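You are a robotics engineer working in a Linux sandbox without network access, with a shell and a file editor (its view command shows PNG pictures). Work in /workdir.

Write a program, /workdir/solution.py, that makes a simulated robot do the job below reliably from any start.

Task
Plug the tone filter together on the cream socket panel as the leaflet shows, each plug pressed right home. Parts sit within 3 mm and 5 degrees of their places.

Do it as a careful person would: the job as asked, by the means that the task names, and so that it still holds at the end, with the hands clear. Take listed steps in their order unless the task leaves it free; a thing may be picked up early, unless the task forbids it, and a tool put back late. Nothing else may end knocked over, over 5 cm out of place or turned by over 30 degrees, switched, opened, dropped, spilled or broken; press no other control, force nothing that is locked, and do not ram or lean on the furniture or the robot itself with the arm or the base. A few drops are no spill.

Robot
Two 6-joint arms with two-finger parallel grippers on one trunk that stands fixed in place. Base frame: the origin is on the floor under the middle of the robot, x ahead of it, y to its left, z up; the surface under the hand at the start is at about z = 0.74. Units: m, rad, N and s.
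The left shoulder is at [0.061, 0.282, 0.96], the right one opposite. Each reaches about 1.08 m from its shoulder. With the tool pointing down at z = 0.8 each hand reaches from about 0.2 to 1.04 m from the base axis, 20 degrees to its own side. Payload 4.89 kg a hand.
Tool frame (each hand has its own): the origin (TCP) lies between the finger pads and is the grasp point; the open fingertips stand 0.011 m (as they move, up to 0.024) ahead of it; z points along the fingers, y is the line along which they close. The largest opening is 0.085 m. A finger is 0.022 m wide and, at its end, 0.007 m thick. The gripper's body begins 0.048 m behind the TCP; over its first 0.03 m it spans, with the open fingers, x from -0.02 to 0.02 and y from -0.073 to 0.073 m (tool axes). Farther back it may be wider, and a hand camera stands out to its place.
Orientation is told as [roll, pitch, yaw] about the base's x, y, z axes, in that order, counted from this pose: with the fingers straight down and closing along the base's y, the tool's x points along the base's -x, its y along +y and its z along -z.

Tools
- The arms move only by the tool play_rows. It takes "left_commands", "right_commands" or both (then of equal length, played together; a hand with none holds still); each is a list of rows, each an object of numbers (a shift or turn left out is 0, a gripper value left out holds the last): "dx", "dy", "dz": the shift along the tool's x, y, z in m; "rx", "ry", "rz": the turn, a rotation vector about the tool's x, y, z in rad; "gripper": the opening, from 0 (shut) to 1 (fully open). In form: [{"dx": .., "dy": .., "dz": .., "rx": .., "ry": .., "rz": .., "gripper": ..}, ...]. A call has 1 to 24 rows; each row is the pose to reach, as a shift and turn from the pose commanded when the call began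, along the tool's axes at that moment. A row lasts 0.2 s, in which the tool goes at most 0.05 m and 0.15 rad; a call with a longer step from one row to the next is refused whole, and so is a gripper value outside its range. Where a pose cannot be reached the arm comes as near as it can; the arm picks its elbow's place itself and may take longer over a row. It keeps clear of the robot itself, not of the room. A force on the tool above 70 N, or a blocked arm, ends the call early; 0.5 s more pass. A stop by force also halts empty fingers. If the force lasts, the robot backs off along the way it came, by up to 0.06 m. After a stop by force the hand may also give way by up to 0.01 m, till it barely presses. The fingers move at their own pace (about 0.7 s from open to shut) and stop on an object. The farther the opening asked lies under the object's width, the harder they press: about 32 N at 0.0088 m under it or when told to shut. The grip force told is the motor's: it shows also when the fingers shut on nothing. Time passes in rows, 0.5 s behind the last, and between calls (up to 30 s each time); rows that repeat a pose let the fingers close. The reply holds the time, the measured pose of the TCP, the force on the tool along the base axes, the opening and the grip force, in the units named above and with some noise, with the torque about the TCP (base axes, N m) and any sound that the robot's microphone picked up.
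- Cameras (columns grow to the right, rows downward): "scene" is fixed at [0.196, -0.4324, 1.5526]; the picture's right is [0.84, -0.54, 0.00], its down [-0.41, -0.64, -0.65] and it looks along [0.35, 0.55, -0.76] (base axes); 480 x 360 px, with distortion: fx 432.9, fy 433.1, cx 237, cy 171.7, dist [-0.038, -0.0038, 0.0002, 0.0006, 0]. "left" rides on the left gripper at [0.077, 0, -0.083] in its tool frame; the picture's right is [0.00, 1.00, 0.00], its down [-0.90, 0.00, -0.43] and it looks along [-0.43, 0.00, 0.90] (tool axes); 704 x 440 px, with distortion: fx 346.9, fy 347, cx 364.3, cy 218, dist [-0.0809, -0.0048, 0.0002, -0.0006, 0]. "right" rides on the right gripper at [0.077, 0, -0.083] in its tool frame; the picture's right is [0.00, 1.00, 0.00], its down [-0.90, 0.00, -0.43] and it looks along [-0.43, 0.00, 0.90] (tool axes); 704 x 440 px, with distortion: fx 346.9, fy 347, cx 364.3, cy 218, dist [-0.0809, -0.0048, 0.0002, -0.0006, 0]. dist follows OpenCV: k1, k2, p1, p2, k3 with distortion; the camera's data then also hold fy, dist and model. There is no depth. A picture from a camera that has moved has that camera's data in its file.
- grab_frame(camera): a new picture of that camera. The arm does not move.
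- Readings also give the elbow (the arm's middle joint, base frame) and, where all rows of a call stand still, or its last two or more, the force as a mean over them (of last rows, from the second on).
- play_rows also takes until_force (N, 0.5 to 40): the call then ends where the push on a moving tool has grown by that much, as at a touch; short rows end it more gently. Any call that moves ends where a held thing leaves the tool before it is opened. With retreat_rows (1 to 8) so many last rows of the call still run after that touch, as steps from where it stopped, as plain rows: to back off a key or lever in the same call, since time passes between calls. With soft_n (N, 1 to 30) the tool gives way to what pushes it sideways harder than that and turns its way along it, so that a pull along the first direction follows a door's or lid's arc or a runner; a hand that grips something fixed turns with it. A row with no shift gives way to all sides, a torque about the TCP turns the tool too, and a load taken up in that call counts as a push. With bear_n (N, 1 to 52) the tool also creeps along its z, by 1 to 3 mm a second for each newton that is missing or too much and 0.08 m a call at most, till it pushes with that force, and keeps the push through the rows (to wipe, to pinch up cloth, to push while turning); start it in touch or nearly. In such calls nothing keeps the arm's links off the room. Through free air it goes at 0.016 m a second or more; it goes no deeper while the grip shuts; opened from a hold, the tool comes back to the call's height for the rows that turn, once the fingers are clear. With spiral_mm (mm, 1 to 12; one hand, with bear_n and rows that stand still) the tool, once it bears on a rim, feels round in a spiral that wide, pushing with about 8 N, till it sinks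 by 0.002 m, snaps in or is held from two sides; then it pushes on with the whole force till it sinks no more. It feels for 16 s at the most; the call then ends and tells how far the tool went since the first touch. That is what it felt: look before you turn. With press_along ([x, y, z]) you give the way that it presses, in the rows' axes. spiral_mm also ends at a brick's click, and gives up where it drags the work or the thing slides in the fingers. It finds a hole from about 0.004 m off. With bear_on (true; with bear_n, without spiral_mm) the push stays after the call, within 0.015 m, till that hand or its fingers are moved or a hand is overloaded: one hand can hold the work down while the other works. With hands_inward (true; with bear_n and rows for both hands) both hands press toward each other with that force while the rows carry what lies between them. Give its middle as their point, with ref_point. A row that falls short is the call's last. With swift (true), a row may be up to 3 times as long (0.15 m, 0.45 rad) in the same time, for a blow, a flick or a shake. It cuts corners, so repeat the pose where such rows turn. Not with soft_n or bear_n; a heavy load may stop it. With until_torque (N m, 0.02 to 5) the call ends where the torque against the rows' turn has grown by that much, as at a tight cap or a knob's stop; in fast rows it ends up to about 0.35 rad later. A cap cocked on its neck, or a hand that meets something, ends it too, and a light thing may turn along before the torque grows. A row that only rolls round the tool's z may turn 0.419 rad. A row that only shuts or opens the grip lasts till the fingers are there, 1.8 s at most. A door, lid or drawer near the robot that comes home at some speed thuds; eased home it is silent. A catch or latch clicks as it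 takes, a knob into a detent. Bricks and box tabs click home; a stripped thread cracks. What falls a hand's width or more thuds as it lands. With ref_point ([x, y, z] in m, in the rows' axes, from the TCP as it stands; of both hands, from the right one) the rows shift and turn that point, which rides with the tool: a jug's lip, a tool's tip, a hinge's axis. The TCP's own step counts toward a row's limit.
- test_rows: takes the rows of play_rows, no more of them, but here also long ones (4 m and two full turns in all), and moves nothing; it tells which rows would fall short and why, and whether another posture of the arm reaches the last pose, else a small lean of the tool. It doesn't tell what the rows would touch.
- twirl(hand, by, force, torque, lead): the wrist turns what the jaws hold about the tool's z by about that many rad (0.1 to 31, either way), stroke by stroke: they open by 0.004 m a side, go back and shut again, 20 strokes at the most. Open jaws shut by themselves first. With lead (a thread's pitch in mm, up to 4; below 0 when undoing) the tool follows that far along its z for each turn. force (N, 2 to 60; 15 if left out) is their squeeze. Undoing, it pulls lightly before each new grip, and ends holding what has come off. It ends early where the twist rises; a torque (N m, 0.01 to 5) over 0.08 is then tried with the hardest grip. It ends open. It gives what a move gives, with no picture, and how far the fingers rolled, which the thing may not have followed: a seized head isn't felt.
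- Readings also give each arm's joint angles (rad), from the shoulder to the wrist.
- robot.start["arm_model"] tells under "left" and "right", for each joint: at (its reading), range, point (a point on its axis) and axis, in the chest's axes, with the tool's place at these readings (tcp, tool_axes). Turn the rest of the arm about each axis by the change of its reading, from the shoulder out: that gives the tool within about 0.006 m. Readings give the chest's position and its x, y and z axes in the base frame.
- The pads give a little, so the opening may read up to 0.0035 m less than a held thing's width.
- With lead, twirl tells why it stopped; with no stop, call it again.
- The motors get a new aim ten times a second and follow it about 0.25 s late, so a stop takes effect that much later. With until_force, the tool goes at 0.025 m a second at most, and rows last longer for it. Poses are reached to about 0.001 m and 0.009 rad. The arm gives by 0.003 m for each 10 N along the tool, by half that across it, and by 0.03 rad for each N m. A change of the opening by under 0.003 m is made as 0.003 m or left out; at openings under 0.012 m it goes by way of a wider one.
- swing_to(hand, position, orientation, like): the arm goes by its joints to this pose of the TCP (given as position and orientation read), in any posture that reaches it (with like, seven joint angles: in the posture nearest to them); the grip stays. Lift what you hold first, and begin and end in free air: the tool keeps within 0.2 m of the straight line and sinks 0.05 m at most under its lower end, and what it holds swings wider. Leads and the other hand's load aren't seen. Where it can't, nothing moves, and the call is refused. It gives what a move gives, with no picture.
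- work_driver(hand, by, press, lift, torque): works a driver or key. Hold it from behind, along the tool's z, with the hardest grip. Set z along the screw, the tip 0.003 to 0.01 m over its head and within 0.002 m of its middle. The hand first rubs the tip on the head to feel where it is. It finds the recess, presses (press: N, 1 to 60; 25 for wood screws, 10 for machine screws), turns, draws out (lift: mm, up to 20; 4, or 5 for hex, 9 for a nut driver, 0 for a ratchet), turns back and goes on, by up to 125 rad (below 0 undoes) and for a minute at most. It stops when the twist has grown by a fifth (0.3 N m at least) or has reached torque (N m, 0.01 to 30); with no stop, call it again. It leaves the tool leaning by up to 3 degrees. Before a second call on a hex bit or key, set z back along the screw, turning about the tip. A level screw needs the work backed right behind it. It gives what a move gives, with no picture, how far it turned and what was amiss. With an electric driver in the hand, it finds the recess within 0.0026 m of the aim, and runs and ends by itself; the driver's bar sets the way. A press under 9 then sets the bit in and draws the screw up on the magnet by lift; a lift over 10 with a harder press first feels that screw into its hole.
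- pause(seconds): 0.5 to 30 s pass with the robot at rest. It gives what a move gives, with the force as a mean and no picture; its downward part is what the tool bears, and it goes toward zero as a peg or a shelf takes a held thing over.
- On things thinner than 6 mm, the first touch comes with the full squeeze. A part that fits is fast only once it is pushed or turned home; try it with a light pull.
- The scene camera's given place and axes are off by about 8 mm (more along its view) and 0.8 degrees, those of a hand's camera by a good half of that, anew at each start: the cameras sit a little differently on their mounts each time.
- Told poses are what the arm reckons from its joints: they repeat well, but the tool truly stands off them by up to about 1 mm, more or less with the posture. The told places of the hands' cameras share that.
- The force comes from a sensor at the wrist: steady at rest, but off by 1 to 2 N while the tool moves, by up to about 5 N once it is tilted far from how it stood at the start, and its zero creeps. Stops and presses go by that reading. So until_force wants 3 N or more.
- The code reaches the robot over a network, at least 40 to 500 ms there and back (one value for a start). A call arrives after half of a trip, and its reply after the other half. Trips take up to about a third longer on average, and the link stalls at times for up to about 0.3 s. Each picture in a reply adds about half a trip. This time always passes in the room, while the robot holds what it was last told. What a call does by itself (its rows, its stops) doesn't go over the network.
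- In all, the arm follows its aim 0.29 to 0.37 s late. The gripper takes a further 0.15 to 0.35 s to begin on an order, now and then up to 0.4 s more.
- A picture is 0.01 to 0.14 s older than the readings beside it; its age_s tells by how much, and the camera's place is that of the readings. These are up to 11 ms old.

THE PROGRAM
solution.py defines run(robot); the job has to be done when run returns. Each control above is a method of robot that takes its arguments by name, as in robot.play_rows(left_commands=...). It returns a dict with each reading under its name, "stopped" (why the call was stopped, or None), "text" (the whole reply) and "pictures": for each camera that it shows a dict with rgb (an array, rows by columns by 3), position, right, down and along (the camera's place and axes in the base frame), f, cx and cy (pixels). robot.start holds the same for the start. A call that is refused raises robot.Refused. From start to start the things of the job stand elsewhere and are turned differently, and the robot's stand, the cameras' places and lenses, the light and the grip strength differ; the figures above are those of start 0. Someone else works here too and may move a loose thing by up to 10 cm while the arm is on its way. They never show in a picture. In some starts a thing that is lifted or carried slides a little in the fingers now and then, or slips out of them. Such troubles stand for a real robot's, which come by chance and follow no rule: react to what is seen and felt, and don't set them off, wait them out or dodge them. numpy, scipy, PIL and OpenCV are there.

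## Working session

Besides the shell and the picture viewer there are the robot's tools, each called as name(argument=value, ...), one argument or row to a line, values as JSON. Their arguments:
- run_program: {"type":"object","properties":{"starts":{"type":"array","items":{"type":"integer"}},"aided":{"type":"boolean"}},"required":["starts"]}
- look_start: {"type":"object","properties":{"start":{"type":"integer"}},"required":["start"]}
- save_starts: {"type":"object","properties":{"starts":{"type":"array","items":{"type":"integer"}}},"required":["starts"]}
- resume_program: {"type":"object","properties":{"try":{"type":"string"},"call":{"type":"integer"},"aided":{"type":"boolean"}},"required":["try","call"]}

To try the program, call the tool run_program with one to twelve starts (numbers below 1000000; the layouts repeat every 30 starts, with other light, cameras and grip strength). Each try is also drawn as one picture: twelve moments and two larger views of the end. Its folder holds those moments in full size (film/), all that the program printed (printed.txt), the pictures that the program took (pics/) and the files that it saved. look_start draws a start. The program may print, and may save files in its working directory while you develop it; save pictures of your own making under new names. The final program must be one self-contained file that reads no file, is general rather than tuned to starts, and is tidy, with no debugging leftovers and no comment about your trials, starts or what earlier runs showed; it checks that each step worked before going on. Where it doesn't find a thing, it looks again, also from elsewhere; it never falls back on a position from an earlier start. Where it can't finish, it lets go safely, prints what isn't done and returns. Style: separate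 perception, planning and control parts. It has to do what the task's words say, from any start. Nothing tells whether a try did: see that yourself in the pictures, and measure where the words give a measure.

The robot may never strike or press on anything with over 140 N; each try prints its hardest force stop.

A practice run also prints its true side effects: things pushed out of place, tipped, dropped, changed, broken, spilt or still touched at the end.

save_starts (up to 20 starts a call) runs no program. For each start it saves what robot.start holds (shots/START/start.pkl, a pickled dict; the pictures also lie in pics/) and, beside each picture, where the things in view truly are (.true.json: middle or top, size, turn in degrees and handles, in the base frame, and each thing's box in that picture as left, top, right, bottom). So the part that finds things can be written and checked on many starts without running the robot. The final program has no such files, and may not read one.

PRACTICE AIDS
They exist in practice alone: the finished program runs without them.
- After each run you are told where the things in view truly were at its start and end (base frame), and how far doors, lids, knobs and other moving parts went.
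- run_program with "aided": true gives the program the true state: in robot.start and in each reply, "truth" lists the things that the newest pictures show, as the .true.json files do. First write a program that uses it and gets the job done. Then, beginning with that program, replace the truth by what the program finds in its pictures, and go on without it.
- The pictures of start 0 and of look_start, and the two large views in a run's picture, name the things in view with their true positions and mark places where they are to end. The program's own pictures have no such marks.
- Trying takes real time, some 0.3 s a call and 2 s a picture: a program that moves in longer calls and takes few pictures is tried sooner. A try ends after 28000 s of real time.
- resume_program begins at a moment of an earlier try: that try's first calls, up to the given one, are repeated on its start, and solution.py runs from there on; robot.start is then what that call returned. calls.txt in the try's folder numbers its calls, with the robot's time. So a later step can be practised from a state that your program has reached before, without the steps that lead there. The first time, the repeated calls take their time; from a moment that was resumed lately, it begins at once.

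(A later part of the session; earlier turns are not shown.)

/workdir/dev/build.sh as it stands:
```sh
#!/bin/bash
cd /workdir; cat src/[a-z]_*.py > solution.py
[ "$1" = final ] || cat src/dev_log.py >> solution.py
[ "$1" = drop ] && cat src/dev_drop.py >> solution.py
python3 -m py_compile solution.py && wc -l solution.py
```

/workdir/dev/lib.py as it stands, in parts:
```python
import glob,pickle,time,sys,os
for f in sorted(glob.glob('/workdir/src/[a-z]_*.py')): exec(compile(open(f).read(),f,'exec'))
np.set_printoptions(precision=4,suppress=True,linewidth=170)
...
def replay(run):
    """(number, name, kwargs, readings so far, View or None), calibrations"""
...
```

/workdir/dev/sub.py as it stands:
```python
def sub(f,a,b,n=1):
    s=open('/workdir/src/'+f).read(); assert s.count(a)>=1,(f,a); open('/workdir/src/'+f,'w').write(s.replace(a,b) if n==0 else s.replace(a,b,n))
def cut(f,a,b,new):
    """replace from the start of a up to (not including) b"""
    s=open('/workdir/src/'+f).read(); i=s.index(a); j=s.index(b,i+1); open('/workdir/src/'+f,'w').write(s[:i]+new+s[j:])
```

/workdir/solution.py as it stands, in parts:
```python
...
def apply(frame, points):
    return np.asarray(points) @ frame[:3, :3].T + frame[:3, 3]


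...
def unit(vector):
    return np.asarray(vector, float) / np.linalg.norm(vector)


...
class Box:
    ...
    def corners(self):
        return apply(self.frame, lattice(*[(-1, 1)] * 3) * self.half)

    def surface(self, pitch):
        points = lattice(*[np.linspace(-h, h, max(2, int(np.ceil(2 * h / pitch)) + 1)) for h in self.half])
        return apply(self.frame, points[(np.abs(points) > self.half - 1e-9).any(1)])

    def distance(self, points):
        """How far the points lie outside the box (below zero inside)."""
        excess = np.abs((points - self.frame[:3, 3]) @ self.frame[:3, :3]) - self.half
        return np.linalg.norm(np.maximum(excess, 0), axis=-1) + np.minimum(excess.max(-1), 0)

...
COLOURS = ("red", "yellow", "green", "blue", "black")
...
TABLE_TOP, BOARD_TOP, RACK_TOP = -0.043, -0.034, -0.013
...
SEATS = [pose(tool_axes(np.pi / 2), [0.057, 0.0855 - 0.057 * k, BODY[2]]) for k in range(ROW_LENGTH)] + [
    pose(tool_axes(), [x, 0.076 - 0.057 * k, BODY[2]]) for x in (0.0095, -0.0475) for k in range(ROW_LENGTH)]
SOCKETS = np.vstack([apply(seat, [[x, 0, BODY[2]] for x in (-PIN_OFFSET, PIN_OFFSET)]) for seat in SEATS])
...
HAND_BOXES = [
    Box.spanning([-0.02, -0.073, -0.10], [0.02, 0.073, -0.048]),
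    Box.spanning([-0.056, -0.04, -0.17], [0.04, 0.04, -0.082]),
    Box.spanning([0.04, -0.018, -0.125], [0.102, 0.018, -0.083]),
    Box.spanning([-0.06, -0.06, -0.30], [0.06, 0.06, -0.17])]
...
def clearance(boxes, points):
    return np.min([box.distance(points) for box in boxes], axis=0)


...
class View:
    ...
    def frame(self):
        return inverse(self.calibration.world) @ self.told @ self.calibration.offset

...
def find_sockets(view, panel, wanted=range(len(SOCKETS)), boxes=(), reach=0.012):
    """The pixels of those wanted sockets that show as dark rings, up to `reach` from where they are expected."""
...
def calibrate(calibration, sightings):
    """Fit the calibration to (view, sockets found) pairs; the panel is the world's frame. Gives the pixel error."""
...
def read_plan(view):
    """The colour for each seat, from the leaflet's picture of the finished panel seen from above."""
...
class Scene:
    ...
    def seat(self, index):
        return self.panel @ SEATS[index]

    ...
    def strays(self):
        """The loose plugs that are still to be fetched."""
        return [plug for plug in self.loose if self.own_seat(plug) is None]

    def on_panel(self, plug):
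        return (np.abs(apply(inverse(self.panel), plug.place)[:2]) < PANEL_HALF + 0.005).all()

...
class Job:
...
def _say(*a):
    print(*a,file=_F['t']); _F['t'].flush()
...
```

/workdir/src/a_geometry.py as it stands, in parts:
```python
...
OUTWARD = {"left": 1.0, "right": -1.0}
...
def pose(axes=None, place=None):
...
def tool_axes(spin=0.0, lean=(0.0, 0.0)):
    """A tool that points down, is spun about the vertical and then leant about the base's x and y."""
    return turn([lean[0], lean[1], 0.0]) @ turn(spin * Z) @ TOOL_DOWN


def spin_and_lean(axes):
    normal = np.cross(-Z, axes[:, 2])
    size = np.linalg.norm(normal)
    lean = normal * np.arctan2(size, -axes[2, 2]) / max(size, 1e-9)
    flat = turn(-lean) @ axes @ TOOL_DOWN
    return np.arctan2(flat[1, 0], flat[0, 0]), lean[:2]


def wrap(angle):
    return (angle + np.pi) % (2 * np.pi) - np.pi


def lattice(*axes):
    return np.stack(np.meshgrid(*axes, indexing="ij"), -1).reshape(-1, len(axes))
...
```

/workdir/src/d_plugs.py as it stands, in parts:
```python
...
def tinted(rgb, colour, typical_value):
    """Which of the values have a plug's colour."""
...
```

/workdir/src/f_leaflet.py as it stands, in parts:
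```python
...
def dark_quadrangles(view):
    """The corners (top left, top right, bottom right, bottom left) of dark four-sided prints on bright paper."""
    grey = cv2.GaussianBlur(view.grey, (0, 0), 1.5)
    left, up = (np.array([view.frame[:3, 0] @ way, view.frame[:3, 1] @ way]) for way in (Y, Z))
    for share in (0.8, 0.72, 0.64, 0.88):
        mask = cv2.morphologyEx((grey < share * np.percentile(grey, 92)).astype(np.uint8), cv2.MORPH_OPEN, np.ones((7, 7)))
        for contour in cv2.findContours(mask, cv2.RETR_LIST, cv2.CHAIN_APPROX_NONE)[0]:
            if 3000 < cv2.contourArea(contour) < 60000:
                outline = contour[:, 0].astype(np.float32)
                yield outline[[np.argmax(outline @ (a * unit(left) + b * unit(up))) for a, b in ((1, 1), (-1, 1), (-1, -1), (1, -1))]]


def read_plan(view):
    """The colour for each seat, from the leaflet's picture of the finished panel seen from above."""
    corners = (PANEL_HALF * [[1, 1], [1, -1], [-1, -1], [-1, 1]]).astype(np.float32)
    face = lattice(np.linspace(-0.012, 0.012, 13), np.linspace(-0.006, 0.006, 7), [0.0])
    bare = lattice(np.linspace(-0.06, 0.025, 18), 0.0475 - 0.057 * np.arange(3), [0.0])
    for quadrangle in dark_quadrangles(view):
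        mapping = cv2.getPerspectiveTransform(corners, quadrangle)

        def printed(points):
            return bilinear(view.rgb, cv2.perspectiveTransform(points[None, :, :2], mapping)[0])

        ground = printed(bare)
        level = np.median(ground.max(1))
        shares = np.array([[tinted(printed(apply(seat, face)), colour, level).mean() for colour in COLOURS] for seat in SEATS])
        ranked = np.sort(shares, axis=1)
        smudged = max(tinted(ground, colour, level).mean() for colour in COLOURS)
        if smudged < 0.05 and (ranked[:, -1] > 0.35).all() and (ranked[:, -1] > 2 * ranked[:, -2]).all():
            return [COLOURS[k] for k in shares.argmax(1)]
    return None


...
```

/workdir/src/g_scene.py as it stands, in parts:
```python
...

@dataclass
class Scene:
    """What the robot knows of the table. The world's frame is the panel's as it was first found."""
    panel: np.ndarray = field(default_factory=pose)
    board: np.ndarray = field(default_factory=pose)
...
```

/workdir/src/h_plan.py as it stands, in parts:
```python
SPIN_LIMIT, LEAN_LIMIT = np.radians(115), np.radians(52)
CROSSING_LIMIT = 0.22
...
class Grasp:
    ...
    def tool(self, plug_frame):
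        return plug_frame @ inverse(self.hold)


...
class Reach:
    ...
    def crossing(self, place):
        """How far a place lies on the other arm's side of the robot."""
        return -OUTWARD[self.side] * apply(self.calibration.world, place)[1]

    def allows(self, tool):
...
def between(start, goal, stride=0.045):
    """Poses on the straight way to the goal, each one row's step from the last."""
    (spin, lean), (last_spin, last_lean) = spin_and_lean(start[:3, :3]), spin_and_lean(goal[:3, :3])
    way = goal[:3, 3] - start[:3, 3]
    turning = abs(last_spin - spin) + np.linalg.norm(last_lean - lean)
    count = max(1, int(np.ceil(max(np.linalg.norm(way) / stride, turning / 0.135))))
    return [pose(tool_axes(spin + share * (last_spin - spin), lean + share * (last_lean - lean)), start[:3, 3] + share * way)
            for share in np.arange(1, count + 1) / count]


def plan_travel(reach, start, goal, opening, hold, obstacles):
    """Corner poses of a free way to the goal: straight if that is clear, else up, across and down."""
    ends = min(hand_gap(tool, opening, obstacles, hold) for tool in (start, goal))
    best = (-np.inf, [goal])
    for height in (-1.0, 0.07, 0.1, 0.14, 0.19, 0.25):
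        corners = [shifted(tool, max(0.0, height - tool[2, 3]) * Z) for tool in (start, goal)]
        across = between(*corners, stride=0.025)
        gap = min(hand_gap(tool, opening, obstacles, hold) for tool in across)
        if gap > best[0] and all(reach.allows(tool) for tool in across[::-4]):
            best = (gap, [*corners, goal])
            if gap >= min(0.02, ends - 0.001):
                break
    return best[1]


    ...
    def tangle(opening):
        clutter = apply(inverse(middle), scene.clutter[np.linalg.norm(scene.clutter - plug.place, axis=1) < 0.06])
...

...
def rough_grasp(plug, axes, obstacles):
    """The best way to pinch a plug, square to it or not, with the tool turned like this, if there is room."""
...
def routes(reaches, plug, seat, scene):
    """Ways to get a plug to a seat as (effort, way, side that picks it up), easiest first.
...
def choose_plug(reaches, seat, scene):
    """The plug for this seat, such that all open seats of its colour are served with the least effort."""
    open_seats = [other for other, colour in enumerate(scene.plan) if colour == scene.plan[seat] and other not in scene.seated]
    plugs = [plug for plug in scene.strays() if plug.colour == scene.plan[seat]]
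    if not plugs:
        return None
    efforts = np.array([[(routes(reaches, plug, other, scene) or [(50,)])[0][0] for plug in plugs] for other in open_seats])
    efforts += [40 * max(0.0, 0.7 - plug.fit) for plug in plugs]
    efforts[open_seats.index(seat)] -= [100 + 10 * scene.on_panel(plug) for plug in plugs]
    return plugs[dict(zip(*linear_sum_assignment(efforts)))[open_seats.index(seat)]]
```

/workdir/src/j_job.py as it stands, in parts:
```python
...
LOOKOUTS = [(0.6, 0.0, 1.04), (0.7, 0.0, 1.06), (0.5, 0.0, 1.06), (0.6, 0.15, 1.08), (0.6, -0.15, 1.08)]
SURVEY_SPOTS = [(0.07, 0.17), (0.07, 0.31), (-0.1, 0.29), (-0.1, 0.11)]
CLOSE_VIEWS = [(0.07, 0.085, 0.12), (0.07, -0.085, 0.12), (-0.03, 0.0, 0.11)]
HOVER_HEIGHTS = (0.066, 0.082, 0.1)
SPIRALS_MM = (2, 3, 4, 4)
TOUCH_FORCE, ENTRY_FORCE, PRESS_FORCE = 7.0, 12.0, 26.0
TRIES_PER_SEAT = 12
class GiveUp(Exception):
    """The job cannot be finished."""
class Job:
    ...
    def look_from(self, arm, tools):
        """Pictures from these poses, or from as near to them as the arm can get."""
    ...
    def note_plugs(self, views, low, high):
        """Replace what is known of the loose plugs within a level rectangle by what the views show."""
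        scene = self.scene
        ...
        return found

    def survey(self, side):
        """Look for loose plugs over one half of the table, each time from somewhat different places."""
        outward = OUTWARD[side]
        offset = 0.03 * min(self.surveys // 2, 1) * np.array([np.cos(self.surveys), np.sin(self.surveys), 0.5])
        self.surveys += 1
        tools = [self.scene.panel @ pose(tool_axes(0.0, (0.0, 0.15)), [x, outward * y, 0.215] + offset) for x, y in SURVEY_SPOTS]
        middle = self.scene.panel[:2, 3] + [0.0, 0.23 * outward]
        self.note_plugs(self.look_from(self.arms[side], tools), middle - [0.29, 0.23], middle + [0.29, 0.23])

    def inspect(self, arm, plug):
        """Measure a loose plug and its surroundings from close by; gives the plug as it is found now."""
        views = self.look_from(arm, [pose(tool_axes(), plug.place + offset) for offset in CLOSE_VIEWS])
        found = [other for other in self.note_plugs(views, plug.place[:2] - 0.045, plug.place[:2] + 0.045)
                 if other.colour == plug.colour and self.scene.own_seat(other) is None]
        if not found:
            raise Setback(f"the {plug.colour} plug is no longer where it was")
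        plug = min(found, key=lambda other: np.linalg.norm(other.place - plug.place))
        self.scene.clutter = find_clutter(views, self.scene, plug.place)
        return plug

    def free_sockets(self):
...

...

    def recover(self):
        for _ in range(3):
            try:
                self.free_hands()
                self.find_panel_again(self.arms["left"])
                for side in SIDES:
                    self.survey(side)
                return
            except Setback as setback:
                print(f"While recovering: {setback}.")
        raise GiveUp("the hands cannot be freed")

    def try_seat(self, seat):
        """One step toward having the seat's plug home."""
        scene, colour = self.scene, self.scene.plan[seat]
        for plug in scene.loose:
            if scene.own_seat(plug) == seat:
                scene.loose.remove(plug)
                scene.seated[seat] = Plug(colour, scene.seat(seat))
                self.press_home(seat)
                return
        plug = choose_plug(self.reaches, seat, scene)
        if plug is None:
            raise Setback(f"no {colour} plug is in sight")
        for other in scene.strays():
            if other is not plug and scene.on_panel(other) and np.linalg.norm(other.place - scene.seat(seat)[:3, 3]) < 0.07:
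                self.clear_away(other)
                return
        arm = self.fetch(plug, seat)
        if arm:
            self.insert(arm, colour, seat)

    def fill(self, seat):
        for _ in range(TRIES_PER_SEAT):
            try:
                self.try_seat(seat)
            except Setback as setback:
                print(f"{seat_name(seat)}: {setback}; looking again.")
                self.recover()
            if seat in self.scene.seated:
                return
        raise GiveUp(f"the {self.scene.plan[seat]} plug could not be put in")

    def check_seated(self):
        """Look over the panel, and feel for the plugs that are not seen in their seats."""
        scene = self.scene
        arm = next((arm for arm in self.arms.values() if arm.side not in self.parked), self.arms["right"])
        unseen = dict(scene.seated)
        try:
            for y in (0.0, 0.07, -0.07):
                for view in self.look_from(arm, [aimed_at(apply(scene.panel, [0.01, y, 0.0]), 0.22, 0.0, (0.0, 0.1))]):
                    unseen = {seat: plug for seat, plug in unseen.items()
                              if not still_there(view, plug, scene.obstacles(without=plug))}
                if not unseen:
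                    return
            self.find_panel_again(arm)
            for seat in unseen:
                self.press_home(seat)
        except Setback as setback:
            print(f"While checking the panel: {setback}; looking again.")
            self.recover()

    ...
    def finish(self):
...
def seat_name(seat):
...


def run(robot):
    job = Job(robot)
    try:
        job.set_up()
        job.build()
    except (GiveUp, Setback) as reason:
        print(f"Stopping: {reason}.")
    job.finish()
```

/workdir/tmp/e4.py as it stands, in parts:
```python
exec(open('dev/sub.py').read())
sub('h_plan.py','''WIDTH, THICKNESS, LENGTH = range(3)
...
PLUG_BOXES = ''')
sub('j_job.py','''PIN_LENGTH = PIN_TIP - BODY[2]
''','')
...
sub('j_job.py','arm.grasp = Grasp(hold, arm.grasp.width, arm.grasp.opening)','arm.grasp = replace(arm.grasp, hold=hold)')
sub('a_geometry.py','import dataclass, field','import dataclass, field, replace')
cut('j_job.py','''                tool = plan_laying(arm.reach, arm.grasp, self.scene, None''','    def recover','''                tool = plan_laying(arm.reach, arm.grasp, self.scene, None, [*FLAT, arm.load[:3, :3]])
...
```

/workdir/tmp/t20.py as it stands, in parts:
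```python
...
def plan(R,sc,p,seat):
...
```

```bash
cd /workdir && cp -r src tmp/src_backup_1900 && cat src/dev_log.py src/dev_drop.py && python3 - <<'E'
exec(open('dev/sub.py').read())
J='j_job.py'
sub(J,"""SURVEY_SPOTS = [(0.07, 0.17), (0.07, 0.31), (-0.1, 0.29), (-0.1, 0.11)]
""","""SURVEY_SPOTS = [(0.07, 0.17), (0.07, 0.31), (-0.1, 0.29), (-0.1, 0.11)]
SEARCH_SPOTS = [(0.07, 0.03), (0.07, 0.24), (0.05, 0.38), (-0.08, 0.38),
                (-0.2, 0.3), (-0.2, 0.17), (-0.2, 0.03), (-0.05, 0.03)]
""")
cut(J,"    def survey(self, side):","    def inspect(",'''    def survey(self, side, wide=False):
        """Look for loose plugs over one half of the table, each time from somewhat different places."""
        outward, panel = OUTWARD[side], self.scene.panel
        offset = 0.03 * min(self.surveys // 2, 1) * np.array([np.cos(self.surveys), np.sin(self.surveys), 0.5])
        self.surveys += 1
        spots, front = (SEARCH_SPOTS, 0.36) if wide else (SURVEY_SPOTS, 0.29)
        tools = [panel @ pose(tool_axes(0.0, (0.0, 0.15)), [x, outward * y, 0.215] + offset) for x, y in spots]
        middle = panel[:2, 3] + [0.0, 0.23 * outward]
        self.note_plugs(self.look_from(self.arms[side], tools), middle - [front, 0.23], middle + [0.29, 0.23])

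''')
sub(J,"""    def recover(self):
        for _ in range(3):""","""    def recover(self, wide=False):
        \"\"\"Free the hands and look at everything anew.\"\"\"
        for _ in range(3):""")
sub(J,"""                    self.survey(side)
                return""","""                    self.survey(side, wide)
                return""")
cut(J,"    def fill(self, seat):","    def check_seated(",'''    def fill(self, seat):
        setbacks = 0
        for _ in range(TRIES_PER_SEAT):
            try:
                self.try_seat(seat)
            except Setback as setback:
                print(f"{seat_name(seat)}: {setback}; looking again.")
                setbacks += 1
                self.recover(wide=setbacks % 2 == 0)
            if seat in self.scene.seated:
                return
        raise GiveUp(f"the {self.scene.plan[seat]} plug could not be put in")

''')
sub(J,"""        print(f"Stopping: {reason}.")
    job.finish()""","""        print(f"Stopping: {reason}.")
    finally:
        job.finish()""")
E
awk 'length>120{print FILENAME":"FNR": "$0}' src/[a-z]_*.py
```

```text
# ---- dev logger
import pickle as _pk, time as _tm, traceback as _tb
_F={}
def _note(*a):
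    _pk.dump(('note',a,None),_F['f']); _F['f'].flush()
def _say(*a):
    print(*a,file=_F['t']); _F['t'].flush()
class _Logged:
    def __init__(s,robot):
        s._r=robot; s.start=robot.start; s.Refused=robot.Refused; _F['f']=open('calls.pkl','wb'); _F['t']=open('trace.txt','w'); _pk.dump(('start',{},robot.start),_F['f']); _F['n']=0; _F['p']=0
    def __getattr__(s,name):
        def call(**kw):
            try: r=getattr(s._r,name)(**kw)
            except s._r.Refused as e:
                _say('REFUSED',e); raise
            _F['n']+=1
            _pk.dump((name,kw,r),_F['f']); _F['f'].flush()
            if name=='play_rows':
                side='left' if 'left_commands' in kw else 'right'
                extra=[l for l in r['text'].split('\n') if not l.startswith(('time','left_','right_','chest','hardest press','left joints','right joints'))]
                opt={k:v for k,v in kw.items() if 'commands' not in k}
                if opt or extra: _say('   #%d t%.0f'%(_F['n'],r['time']),side,opt,'F',r[side+'_ft_force'],'w',r[side+'_gripper_width'],' | '.join(extra).replace('the force on the tool changed by as much as was asked; the commanded pose now lies on the row\'s line, as far along as the tool got','touch')[:300])
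            return r
        return call
def _mm(v): return (np.asarray(v)*1000).round(1).tolist()
def _pl(p): return '%s %s z%s f%.2f'%(p.colour,_mm(p.place),p.frame[:3,2].round(2).tolist(),p.fit)
def _wrap(cls,name,before=None,after=None):
    f=getattr(cls,name)
    def g(self,*a,**k):
        if before: before(self,*a,**k)
        try: r=f(self,*a,**k)
        except (Setback,GiveUp) as e:
            if not hasattr(e,'said'): e.said=1; _say('  !! #%d %s: %s'%(_F['n'],name,e))
            raise
        if after: after(self,r,*a,**k)
        return r
    setattr(cls,name,g)
_wrap(Job,'calibrate_arm',after=lambda s,r,arm,l:(_say('cal',arm.side,len(r),_mm(arm.calibration.world[:3,3]),_mm(arm.calibration.offset[:3,3])),_note('cal',arm.side,arm.calibration.world,arm.calibration.offset,arm.calibration.balance)))
_wrap(Job,'read_leaflet',after=lambda s,r:(_say('plan',s.scene.plan,_mm(s.scene.leaflet.corners()[[0,2]])),_note('leaflet',s.scene.leaflet.frame,s.scene.leaflet.half)))
_wrap(Job,'note_plugs',after=lambda s,r,*a:_say('  #%d found'%_F['n'],'; '.join(map(_pl,r))))
_wrap(Job,'fill',before=lambda s,seat:_say('== seat',seat,s.scene.plan[seat],'#%d'%_F['n']))
_wrap(Job,'pick',before=lambda s,arm,plug,frame,g:_say('  #%d pick'%_F['n'],arm.side,_pl(plug),'hold',_mm(g.hold[:3,3]),'pins',g.hold[:3,2].round(2).tolist(),'w',_mm([g.width,g.opening]),'m%.2f'%g.merit,'sl',np.hstack(spin_and_lean(g.tool(frame)[:3,:3])).round(2).tolist()))
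_wrap(Job,'measure_hold',after=lambda s,r,arm,v,c:_say('  #%d hold'%_F['n'],arm.side,_mm(arm.grasp.hold[:3,3]),arm.grasp.hold[:3,2].round(2).tolist()))
def _sighted(s,r,arm,c,seat): _F['home']=r; _F['tool']=arm.grasp.tool(r)
_wrap(Job,'sight_seat',after=_sighted)
def _felt(s,r,*a):
    if s.grasp and s.grasp.width<0.02 and 'tool' in _F: _say('     at',_mm(apply(inverse(_F['tool']),s.pose[:3,3])))
_wrap(Arm,'feel',after=_felt); _wrap(Arm,'wiggle_in',after=_felt)
_wrap(Job,'press_home',after=lambda s,r,*a:_say('  PRESS_HOME ok'))
for _n in ('hand_over','insert','fetch','put_down','recover','check_seated'): _wrap(Job,_n)
_wrap(Scene,'shift_panel',before=lambda s,p:_say('  panel',_mm(p[:2,3]),round(float(np.degrees(p[1,0])),2)))
_run=run
def run(robot):
    t=_tm.process_time()
    try: _run(_Logged(robot))
    except Exception: _say(_tb.format_exc()); raise
    finally: _say('calls',_F['n'],'cpu',round(_tm.process_time()-t))

# ---- dev: let plugs fall over the panel to practise the recovery
_insert=Job.insert; _D={}
def _dropping(self,arm,colour,seat):
    rng=_D.setdefault('rng',np.random.default_rng(int(abs(arm.calibration.offset[0,3])*1e7)))
    if seat>=2 and seat not in _D and rng.random()<0.42:
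        _D[seat]=1
        for _ in range(20):
            p=SEATS[rng.integers(seat+1)][:3,3]+[*rng.normal(0,0.025,2),0.075]
            tool=pose(tool_axes(rng.uniform(-1.5,1.5),rng.normal(0,0.15,2)),p)
            if arm.reach.allows(tool): break
        self.travel(arm,tool); arm.let_go(0.04); _say('  DROP at',_mm(p))
        raise Setback('let fall')
    return _insert(self,arm,colour,seat)
Job.insert=_dropping
src/d_plugs.py:147:     tops = [np.where(box.distance(points * [1, 1, 0] + (TABLE_TOP - 0.05) * Z) < 0, box.corners()[:, 2].max(), TABLE_TOP)
src/f_leaflet.py:40:         mask = cv2.morphologyEx((grey < share * np.percentile(grey, 92)).astype(np.uint8), cv2.MORPH_OPEN, np.ones((7, 7)))
src/f_leaflet.py:44:                 yield outline[[np.argmax(outline @ (a * unit(left) + b * unit(up))) for a, b in ((1, 1), (-1, 1), (-1, -1), (1, -1))]]
src/f_leaflet.py:60:         shares = np.array([[tinted(printed(apply(seat, face)), colour, level).mean() for colour in COLOURS] for seat in SEATS])
src/h_plan.py:53:         if abs(spin) > SPIN_LIMIT or np.linalg.norm(lean) > LEAN_LIMIT + 0.3 or self.crossing(tool[:3, 3]) > CROSSING_LIMIT:
src/h_plan.py:72:     return np.vstack([box.surface(pitch) for boxes, pitch in ((fingers[:4], 0.004), (fingers[4:], 0.01), (HAND_BOXES, 0.025))
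src/h_plan.py:95:     return [pose(tool_axes(spin + share * (last_spin - spin), lean + share * (last_lean - lean)), start[:3, 3] + share * way)
src/h_plan.py:182:         merits = np.minimum(cover, 0.65) + 70 * gaps + 15 * spare - 5 * np.abs(offsets[:, 0]) - 0.03 * tangle(width + spare)
src/h_plan.py:231:     gaps = np.min([clearance(obstacles, apply(middle, jaws + part * spread + offsets[:, None])).min(1) for part in (0.5, 1)], 0)
src/h_plan.py:246:     grasps = [rough_grasp(plug, tool_axes(spin, lean), near) for spin in np.radians(np.arange(-108, 109, 12)) for lean in leans]
src/h_plan.py:285:     return max(spots, key=lambda spot: min([0.085] + [np.linalg.norm(other.place - spot) for other in scene.loose if other is not plug]))
src/h_plan.py:324:         upright, *leaning = (reach.allows(pose(tool_axes(0.0, (0.0, lean)), plug.place + 0.02 * Z)) for lean in (0.0, -0.5, 0.5))
src/h_plan.py:337:     open_seats = [other for other, colour in enumerate(scene.plan) if colour == scene.plan[seat] and other not in scene.seated]
src/h_plan.py:341:     efforts = np.array([[(routes(reaches, plug, other, scene) or [(50,)])[0][0] for plug in plugs] for other in open_seats])
src/j_job.py:85:         if len(views) < 3 or calibrate(calibration, [(view, find_sockets(view, pose(), reach=0.002)) for view in views]) > 0.6:
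src/j_job.py:251:             wanted = sorted(self.free_sockets(), key=lambda socket: np.linalg.norm(SOCKETS[socket] - SEATS[seat][:3, 3]))
src/j_job.py:353:             if other is not plug and scene.on_panel(other) and np.linalg.norm(other.place - scene.seat(seat)[:3, 3]) < 0.07:
```

```bash
cd /workdir && python3 - <<'E'
exec(open('dev/sub.py').read())
sub('d_plugs.py','''    tops = [np.where(box.distance(points * [1, 1, 0] + (TABLE_TOP - 0.05) * Z) < 0, box.corners()[:, 2].max(), TABLE_TOP)
            for box in boxes]
    return np.max(tops, axis=0)
''','''    below = points * [1, 1, 0] + (TABLE_TOP - 0.05) * Z
    return np.max([np.where(box.distance(below) < 0, box.corners()[:, 2].max(), TABLE_TOP) for box in boxes], axis=0)
''')
F='f_leaflet.py'
cut(F,"    left, up = (np.array","def read_plan",'''    left, up = (unit(way @ view.frame[:3, :2]) for way in (Y, Z))
    diagonals = np.array([up + left, up - left, -up - left, -up + left])
    for share in (0.8, 0.72, 0.64, 0.88):
        dark = (grey < share * np.percentile(grey, 92)).astype(np.uint8)
        mask = cv2.morphologyEx(dark, cv2.MORPH_OPEN, np.ones((7, 7)))
        for contour in cv2.findContours(mask, cv2.RETR_LIST, cv2.CHAIN_APPROX_NONE)[0]:
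            if 3000 < cv2.contourArea(contour) < 60000:
                outline = contour[:, 0].astype(np.float32)
                yield outline[np.argmax(outline @ diagonals.T, axis=0)]


''')
sub(F,'''        shares = np.array([[tinted(printed(apply(seat, face)), colour, level).mean() for colour in COLOURS] for seat in SEATS])
''','''        patches = [printed(apply(seat, face)) for seat in SEATS]
        shares = np.array([[tinted(patch, colour, level).mean() for colour in COLOURS] for patch in patches])
''')
H='h_plan.py'
sub(H,'''        if abs(spin) > SPIN_LIMIT or np.linalg.norm(lean) > LEAN_LIMIT + 0.3 or self.crossing(tool[:3, 3]) > CROSSING_LIMIT:
''','''        if (abs(spin) > SPIN_LIMIT or np.linalg.norm(lean) > LEAN_LIMIT + 0.3
                or self.crossing(tool[:3, 3]) > CROSSING_LIMIT):
''')
sub(H,'''    return np.vstack([box.surface(pitch) for boxes, pitch in ((fingers[:4], 0.004), (fingers[4:], 0.01), (HAND_BOXES, 0.025))
                      for box in boxes])
''','''    parts = ((fingers[:4], 0.004), (fingers[4:], 0.01), (HAND_BOXES, 0.025))
    return np.vstack([box.surface(pitch) for boxes, pitch in parts for box in boxes])
''')
cut(H,"    way = goal[:3, 3] - start[:3, 3]\n","def plan_travel",'''    way, spinning, leaning = goal[:3, 3] - start[:3, 3], last_spin - spin, last_lean - lean
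    count = max(1, int(np.ceil(max(np.linalg.norm(way) / stride, (abs(spinning) + np.linalg.norm(leaning)) / 0.135))))
    return [pose(tool_axes(spin + share * spinning, lean + share * leaning), start[:3, 3] + share * way)
            for share in np.arange(1, count + 1) / count]


''')
sub(H,'''        merits = np.minimum(cover, 0.65) + 70 * gaps + 15 * spare - 5 * np.abs(offsets[:, 0]) - 0.03 * tangle(width + spare)
''','''        merits = (np.minimum(cover, 0.65) + 70 * gaps + 15 * spare
                  - 5 * np.abs(offsets[:, 0]) - 0.03 * tangle(width + spare))
''')
sub(H,'''    gaps = np.min([clearance(obstacles, apply(middle, jaws + part * spread + offsets[:, None])).min(1) for part in (0.5, 1)], 0)
''','''    swept = np.concatenate([jaws + part * spread + offsets[:, None] for part in (0.5, 1.0)], axis=1)
    gaps = clearance(obstacles, apply(middle, swept)).min(1)
''')
sub(H,'''    grasps = [rough_grasp(plug, tool_axes(spin, lean), near) for spin in np.radians(np.arange(-108, 109, 12)) for lean in leans]
''','''    spins = np.radians(np.arange(-108, 109, 12))
    grasps = [rough_grasp(plug, tool_axes(spin, lean), near) for spin in spins for lean in leans]
''')
sub(H,'''    return max(spots, key=lambda spot: min([0.085] + [np.linalg.norm(other.place - spot) for other in scene.loose if other is not plug]))
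''','''    others = [other.place for other in scene.loose if other is not plug]
    return max(spots, key=lambda spot: min([0.085] + [np.linalg.norm(other - spot) for other in others]))
''')
sub(H,'''        upright, *leaning = (reach.allows(pose(tool_axes(0.0, (0.0, lean)), plug.place + 0.02 * Z)) for lean in (0.0, -0.5, 0.5))
''','''        upright, *leaning = (reach.allows(pose(tool_axes(0.0, (0.0, lean)), plug.place + 0.02 * Z))
                             for lean in (0.0, -0.5, 0.5))
''')
cut(H,"    open_seats = [other for","    efforts += [40",'''    colour = scene.plan[seat]
    open_seats = [other for other in range(len(SEATS)) if scene.plan[other] == colour and other not in scene.seated]
    plugs = [plug for plug in scene.strays() if plug.colour == colour]
    if not plugs:
        return None
    efforts = np.array([[min((effort for effort, _, _ in routes(reaches, plug, other, scene)), default=50.0)
                         for plug in plugs] for other in open_seats])
''')
J='j_job.py'
sub(J,'''        if len(views) < 3 or calibrate(calibration, [(view, find_sockets(view, pose(), reach=0.002)) for view in views]) > 0.6:
''','''        sightings = [(view, find_sockets(view, pose(), reach=0.002)) for view in views]
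        if len(views) < 3 or calibrate(calibration, sightings) > 0.6:
''')
sub(J,'''            wanted = sorted(self.free_sockets(), key=lambda socket: np.linalg.norm(SOCKETS[socket] - SEATS[seat][:3, 3]))
''','''            wanted = sorted(self.free_sockets(), key=np.linalg.norm(SOCKETS - SEATS[seat][:3, 3], axis=1).take)
''')
sub(J,'''        for other in scene.strays():
            if other is not plug and scene.on_panel(other) and np.linalg.norm(other.place - scene.seat(seat)[:3, 3]) < 0.07:
''','''        for other in scene.strays():
            near = np.linalg.norm(other.place - scene.seat(seat)[:3, 3]) < 0.07
            if other is not plug and near and scene.on_panel(other):
''')
# even spacing between the parts
import glob
for f in sorted(glob.glob('/workdir/src/[a-z]_*.py')):
    s=open(f).read().strip('\n')+'\n'
    if 'a_geom' not in f:
        first=s.split('\n')[0]
        s=('\n' if 'h_plan' in f else '\n\n')+s
    open(f,'w').write(s)
E
sed -i 's/^\n//' src/h_plan.py; head -5 src/h_plan.py; awk 'length>120{print FILENAME":"FNR": "$0}' src/[a-z]_*.py; dev/build.sh final; grep -n -B3 -A3 "^SPIN_LIMIT" solution.py; cat tmp/t4.py | head -40
```

```text
SPIN_LIMIT, LEAN_LIMIT = np.radians(115), np.radians(52)
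CROSSING_LIMIT = 0.22
JOINT_GIRTH = 0.11
JOINT_SPARE = np.array([[0.1, 0.1, 0.0, 0.3, 0.1, 0.1, 0.1], [-0.1, -0.1, 0.0, -0.15, -0.1, -0.1, -0.1]])
1730 solution.py
813-            plug.frame = change @ plug.frame
814-        self.panel = panel
815-
816:SPIN_LIMIT, LEAN_LIMIT = np.radians(115), np.radians(52)
817-CROSSING_LIMIT = 0.22
818-JOINT_GIRTH = 0.11
819-JOINT_SPARE = np.array([[0.1, 0.1, 0.0, 0.3, 0.1, 0.1, 0.1], [-0.1, -0.1, 0.0, -0.15, -0.1, -0.1, -0.1]])
exec(open('dev/lib.py').read())
for k in RUNS:
    V,cal=cached(k); sc=Sc()
    for s in SIDES:
        vs=[(v,r) for tag,sd,v,r in V if tag=='survey' and sd==s]
        T={tuple(t[1].round(3)):t for v,r in vs for t in truth_plugs(r,cal[s].world)}; T=[t for t in T.values() if t[1][1]*OUTWARD[s]>0 and abs(t[1][1])>0.09]
        t=time.time(); P=find_plugs([v for v,r in vs],sc,(-0.25,min(0,0.45*OUTWARD[s])),(0.25,max(0,0.45*OUTWARD[s])))
        print(k,s,len(P),len(T),round(time.time()-t,1))
        for p in P:
            c=compare(p,T)
            if not c.startswith('   ') or '/0 ' not in c or p.fit<0.7: print(c)
```

```bash
cd /workdir && python3 - <<'E'
h=open('src/h_plan.py').read()
i=h.index('@dataclass\nclass Grasp')
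consts=h[:i].strip('\n')+'\n'
open('src/h_plan.py','w').write('\n\n'+h[i:])
g=open('src/g_scene.py').read()
j=g.index('\n\n@dataclass\nclass Scene')
open('src/g_scene.py','w').write(g[:j]+'\n'+consts+g[j:])
E
dev/build.sh final; sed -n 750,772p solution.py; python3 - <<'E'
import ast,re,collections
src=open('/workdir/solution.py').read(); t=ast.parse(src)
defs=[]
for n in ast.walk(t):
    if isinstance(n,(ast.FunctionDef,ast.ClassDef)): defs.append(n.name)
for n in t.body:
    if isinstance(n,ast.Assign):
        for tg in n.targets:
            for m in ast.walk(tg):
                if isinstance(m,ast.Name): defs.append(m.id)
    if isinstance(n,(ast.Import,ast.ImportFrom)):
        for a in n.names: defs.append(a.asname or a.name)
for d in set(defs):
    if len(re.findall(r'\b'+d+r'\b',src))<2: print('unused',d)
for f in ast.walk(t):
    if isinstance(f,ast.FunctionDef):
        st=collections.Counter(); ld=collections.Counter()
        for m in ast.walk(f):
            if isinstance(m,ast.Name): (st if isinstance(m.ctx,ast.Store) else ld)[m.id]+=1
        for a in f.args.args: st[a.arg]+=1
        for k in st:
            if not ld[k] and k not in('_','self'): print(f.name,'unused local',k)
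print(re.findall(r'\n{4,}',src))
E
cat dev/lib.py | head -70; ls runs | tail -20
```

```text
1730 solution.py
    for view in views:
        hue, saturation, _ = hue_saturation_value(view.sample(view.rgb, points))
        seen, foreign = view.sees(points, known), (hue < 65) & (saturation > 0.35)
        warm, plain = warm + (seen & foreign), plain + (seen & ~foreign)
    return np.vstack([points[(warm >= 2) & (plain == 0)] + rise * Z for rise in (0.0, 0.012, 0.024)])


# ======================================================================================================
# Planning
# ======================================================================================================

SPIN_LIMIT, LEAN_LIMIT = np.radians(115), np.radians(52)
CROSSING_LIMIT = 0.22
JOINT_GIRTH = 0.11
JOINT_SPARE = np.array([[0.1, 0.1, 0.0, 0.3, 0.1, 0.1, 0.1], [-0.1, -0.1, 0.0, -0.15, -0.1, -0.1, -0.1]])
WIDTH, LENGTH = 0, 2
SPANS = {WIDTH: (-BODY[0], BODY[0]), LENGTH: (-BODY[2], PIN_TIP)}
FLAT = [axes_from(X, Y), axes_from(X, -Y)]
FREE_SPOTS = [(x, y) for x in (-0.2, -0.23) for y in (0.0, 0.06, -0.06, 0.12, -0.12)]


@dataclass
class Scene:
unused run
unused wrap
[]
import glob,pickle,time,sys,os
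for f in sorted(glob.glob('/workdir/src/[a-z]_*.py')): exec(compile(open(f).read(),f,'exec'))
np.set_printoptions(precision=4,suppress=True,linewidth=170)
sys.path.insert(0,'/workdir/dev')
from mont import mont
RUNS=[2,12,14,15,22,24]
def load(k): return pickle.load(open('/workdir/runs/008_start%d/log.pkl'%k,'rb'))
def true_panel(k):
    import json
    return PAN[k%30]
def true_plug(t):
    """plug frame from a truth record (yaw/tilt only approximately for leaning plugs)"""
    return np.array(t['centre'])
def bgr(view,rot=False):
    im=np.clip(view.raw[:,:,::-1],0,255).astype(np.uint8).copy(); return im
def calibrated(k,verbose=False):
    log=load(k); cal={s:Calibration(pose(place=[0.65,0,0.783])) for s in SIDES}
    V=[(tag,side,View(r['pictures'][side],told_pose(rep,side),rep[side+'_gripper_width'],cal[side]),r) for tag,side,r,rep in log]
    for s in SIDES:
        vs=[v for tag,sd,v,r in V if tag in('cal','lookout') and sd==s]
        cal[s].world=cal[s].world@find_panel_outline(vs[0],scales=np.arange(0.88,1.125,0.02))
        S=[]
        for v in vs:
            S.append((v,find_sockets(v,pose()))); e=calibrate(cal[s],S)
        S=[(v,find_sockets(v,pose(),reach=0.002)) for v in vs]; e=calibrate(cal[s],S); off=cal[s].offset; P=cal[s].world
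        balance_colours(cal[s],vs)
        if verbose: print(k,s,[len(x[1]) for x in S],'off',(off[:3,3]*1000).round(1),np.degrees(turn_vector(off[:3,:3])).round(2),'panel',P[:3,3],round(np.degrees(np.arctan2(P[1,0],P[0,0])),2),round(e,2),cal[s].balance)
    return cal
def cached(k):
    fn='/workdir/tmp/cal%d.pkl'%k
    if not os.path.exists(fn): pickle.dump({s:(c.world,c.offset,c.balance) for s,c in calibrated(k,True).items()},open(fn,'wb'))
    cal={s:Calibration(*v) for s,v in pickle.load(open(fn,'rb')).items()}
    return [(tag,side,View(r['pictures'][side],told_pose(rep,side),rep[side+'_gripper_width'],cal[side]),r) for tag,side,r,rep in load(k)],cal
def truth_plugs(r,W):
    return [(t['name'].split()[0],apply(inverse(W),t['centre']),t['yaw'],t['tilt']) for t in r['truth'] if 'plug' in t['name'] and 'board' not in t['name']]
def compare(p,T):
    c=apply(p.frame,[0,0,0.008]); same=[t for t in T if t[0]==p.colour]
    if not same: return 'FALSE %s %s fit %.2f'%(p.colour,(c*1000).round(),p.fit)
    t=min(same,key=lambda t:np.linalg.norm(t[1]-c)); d=(c-t[1])*1000
    if np.linalg.norm(d)>25: return 'FALSE %s %s fit %.2f'%(p.colour,(c*1000).round(),p.fit)
    z=p.frame[:3,2]; tilt=np.degrees(np.arccos(-z[2])); yaw=np.degrees(np.arctan2(z[1],z[0]))-90
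    return '%s %-6s at %s d %s fit %.2f tilt %.0f/%d dyaw %.0f roll %.0f'%('BAD' if np.linalg.norm(d)>4 or abs(tilt-t[3])>15 else '   ',p.colour,(t[1]*1000).round(),d.round(1),p.fit,tilt,t[3],(yaw-t[2]+180)%360-180 if 0<t[3]<180 else 0,np.degrees(np.arcsin(abs(p.frame[2,0]))))
def draw_plug(im,v,frame,col=(255,0,255)):
    for b in moved(PLUG_BOXES,frame):
        c=v.project(b.corners())
        if not np.isfinite(c).all(): continue
        for i in range(8):
            for j in (1,2,4):
                if i&j==0: cv2.line(im,tuple((c[i]*16).astype(int)),tuple((c[i|j]*16).astype(int)),col,1,cv2.LINE_AA,4)
def calls(run):
    out=[]
    with open('/workdir/runs/%s/calls.pkl'%run,'rb') as f:
        while True:
            try: out.append(pickle.load(f))
            except EOFError: return out
def replay(run):
    """(number, name, kwargs, readings so far, View or None), calibrations"""
    C=calls(run); cal={a[1]:Calibration(*a[2:]) for n,a,_ in C if n=='note' and a[0]=='cal'}
    rd={}; out=[]; n=-1
    for name,kw,r in C:
        if name=='note': continue
        n+=1; v=None
        if name=='grab_frame':
            s=kw['camera']; v=View(r['pictures'][s],told_pose(rd,s),rd[s+'_gripper_width'],cal.get(s)); v.side=s
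        else: rd={**rd,**r}
        out.append((n,name,kw,rd,v))
    return out,cal
def hold_set():
    for fn in sorted(glob.glob('/workdir/tmp/holds/*.pkl')):
        for run,n,colour,pic,tool,op,c,h,truth,side in pickle.load(open(fn,'rb')):
011_start8
011_start9
012_start1
012_start11
012_start16
012_start17
012_start18
012_start19
012_start20
012_start24
012_start25
012_start26
012_start27
012_start29
013_start35
013_start41
013_start48
013_start50
013_start51
013_start55
```

```bash
cd /workdir && python3 - <<'E'
exec(open('dev/sub.py').read())
sub('a_geometry.py','''def wrap(angle):
    return (angle + np.pi) % (2 * np.pi) - np.pi


''','')
E
cat > tmp/t30.py <<'E'
exec(open('dev/lib.py').read())
ref=None
for run in sorted(os.listdir('runs')):
    if not run.startswith(('012','013')): continue
    out,cal=replay(run)
    res=[]
    for n,name,kw,rd,v in out[:70]:
        if v is not None and abs(spin_and_lean(v.tool[:3,:3])[1][1]+0.55)<0.02:
            p=read_plan(v); res.append(''.join(c[-1] for c in p) if p else None)
    print(run,res)
E
python3 tmp/t30.py
cat > src/dev_wide.py <<'E'

_survey=Job.survey
Job.survey=lambda self,side,wide=False:(_say('WIDE'),_survey(self,side,True))[1]
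E
dev/build.sh; cat src/dev_wide.py >> solution.py
```

```text
012_start1 ['dekwnwewwkdn']
012_start11 ['dekwnwewwkdn']
012_start16 ['dekwnwewwkdn']
012_start17 ['dekwnwewwkdn']
012_start18 [None, 'dekwnwewwkdn']
012_start19 ['dekwnwewwkdn']
012_start20 ['dekwnwewwkdn']
012_start24 ['dekwnwewwkdn']
012_start25 ['dekwnwewwkdn']
012_start26 ['dekwnwewwkdn']
012_start27 ['dekwnwewwkdn']
012_start29 ['dekwnwewwkdn']
013_start35 ['dekwnwewwkdn']
013_start41 ['dekwnwewwkdn']
013_start48 ['dekwnwewwkdn']
013_start50 ['dekwnwewwkdn']
013_start51 ['dekwnwewwkdn']
013_start55 ['dekwnwewwkdn']
1785 solution.py
```

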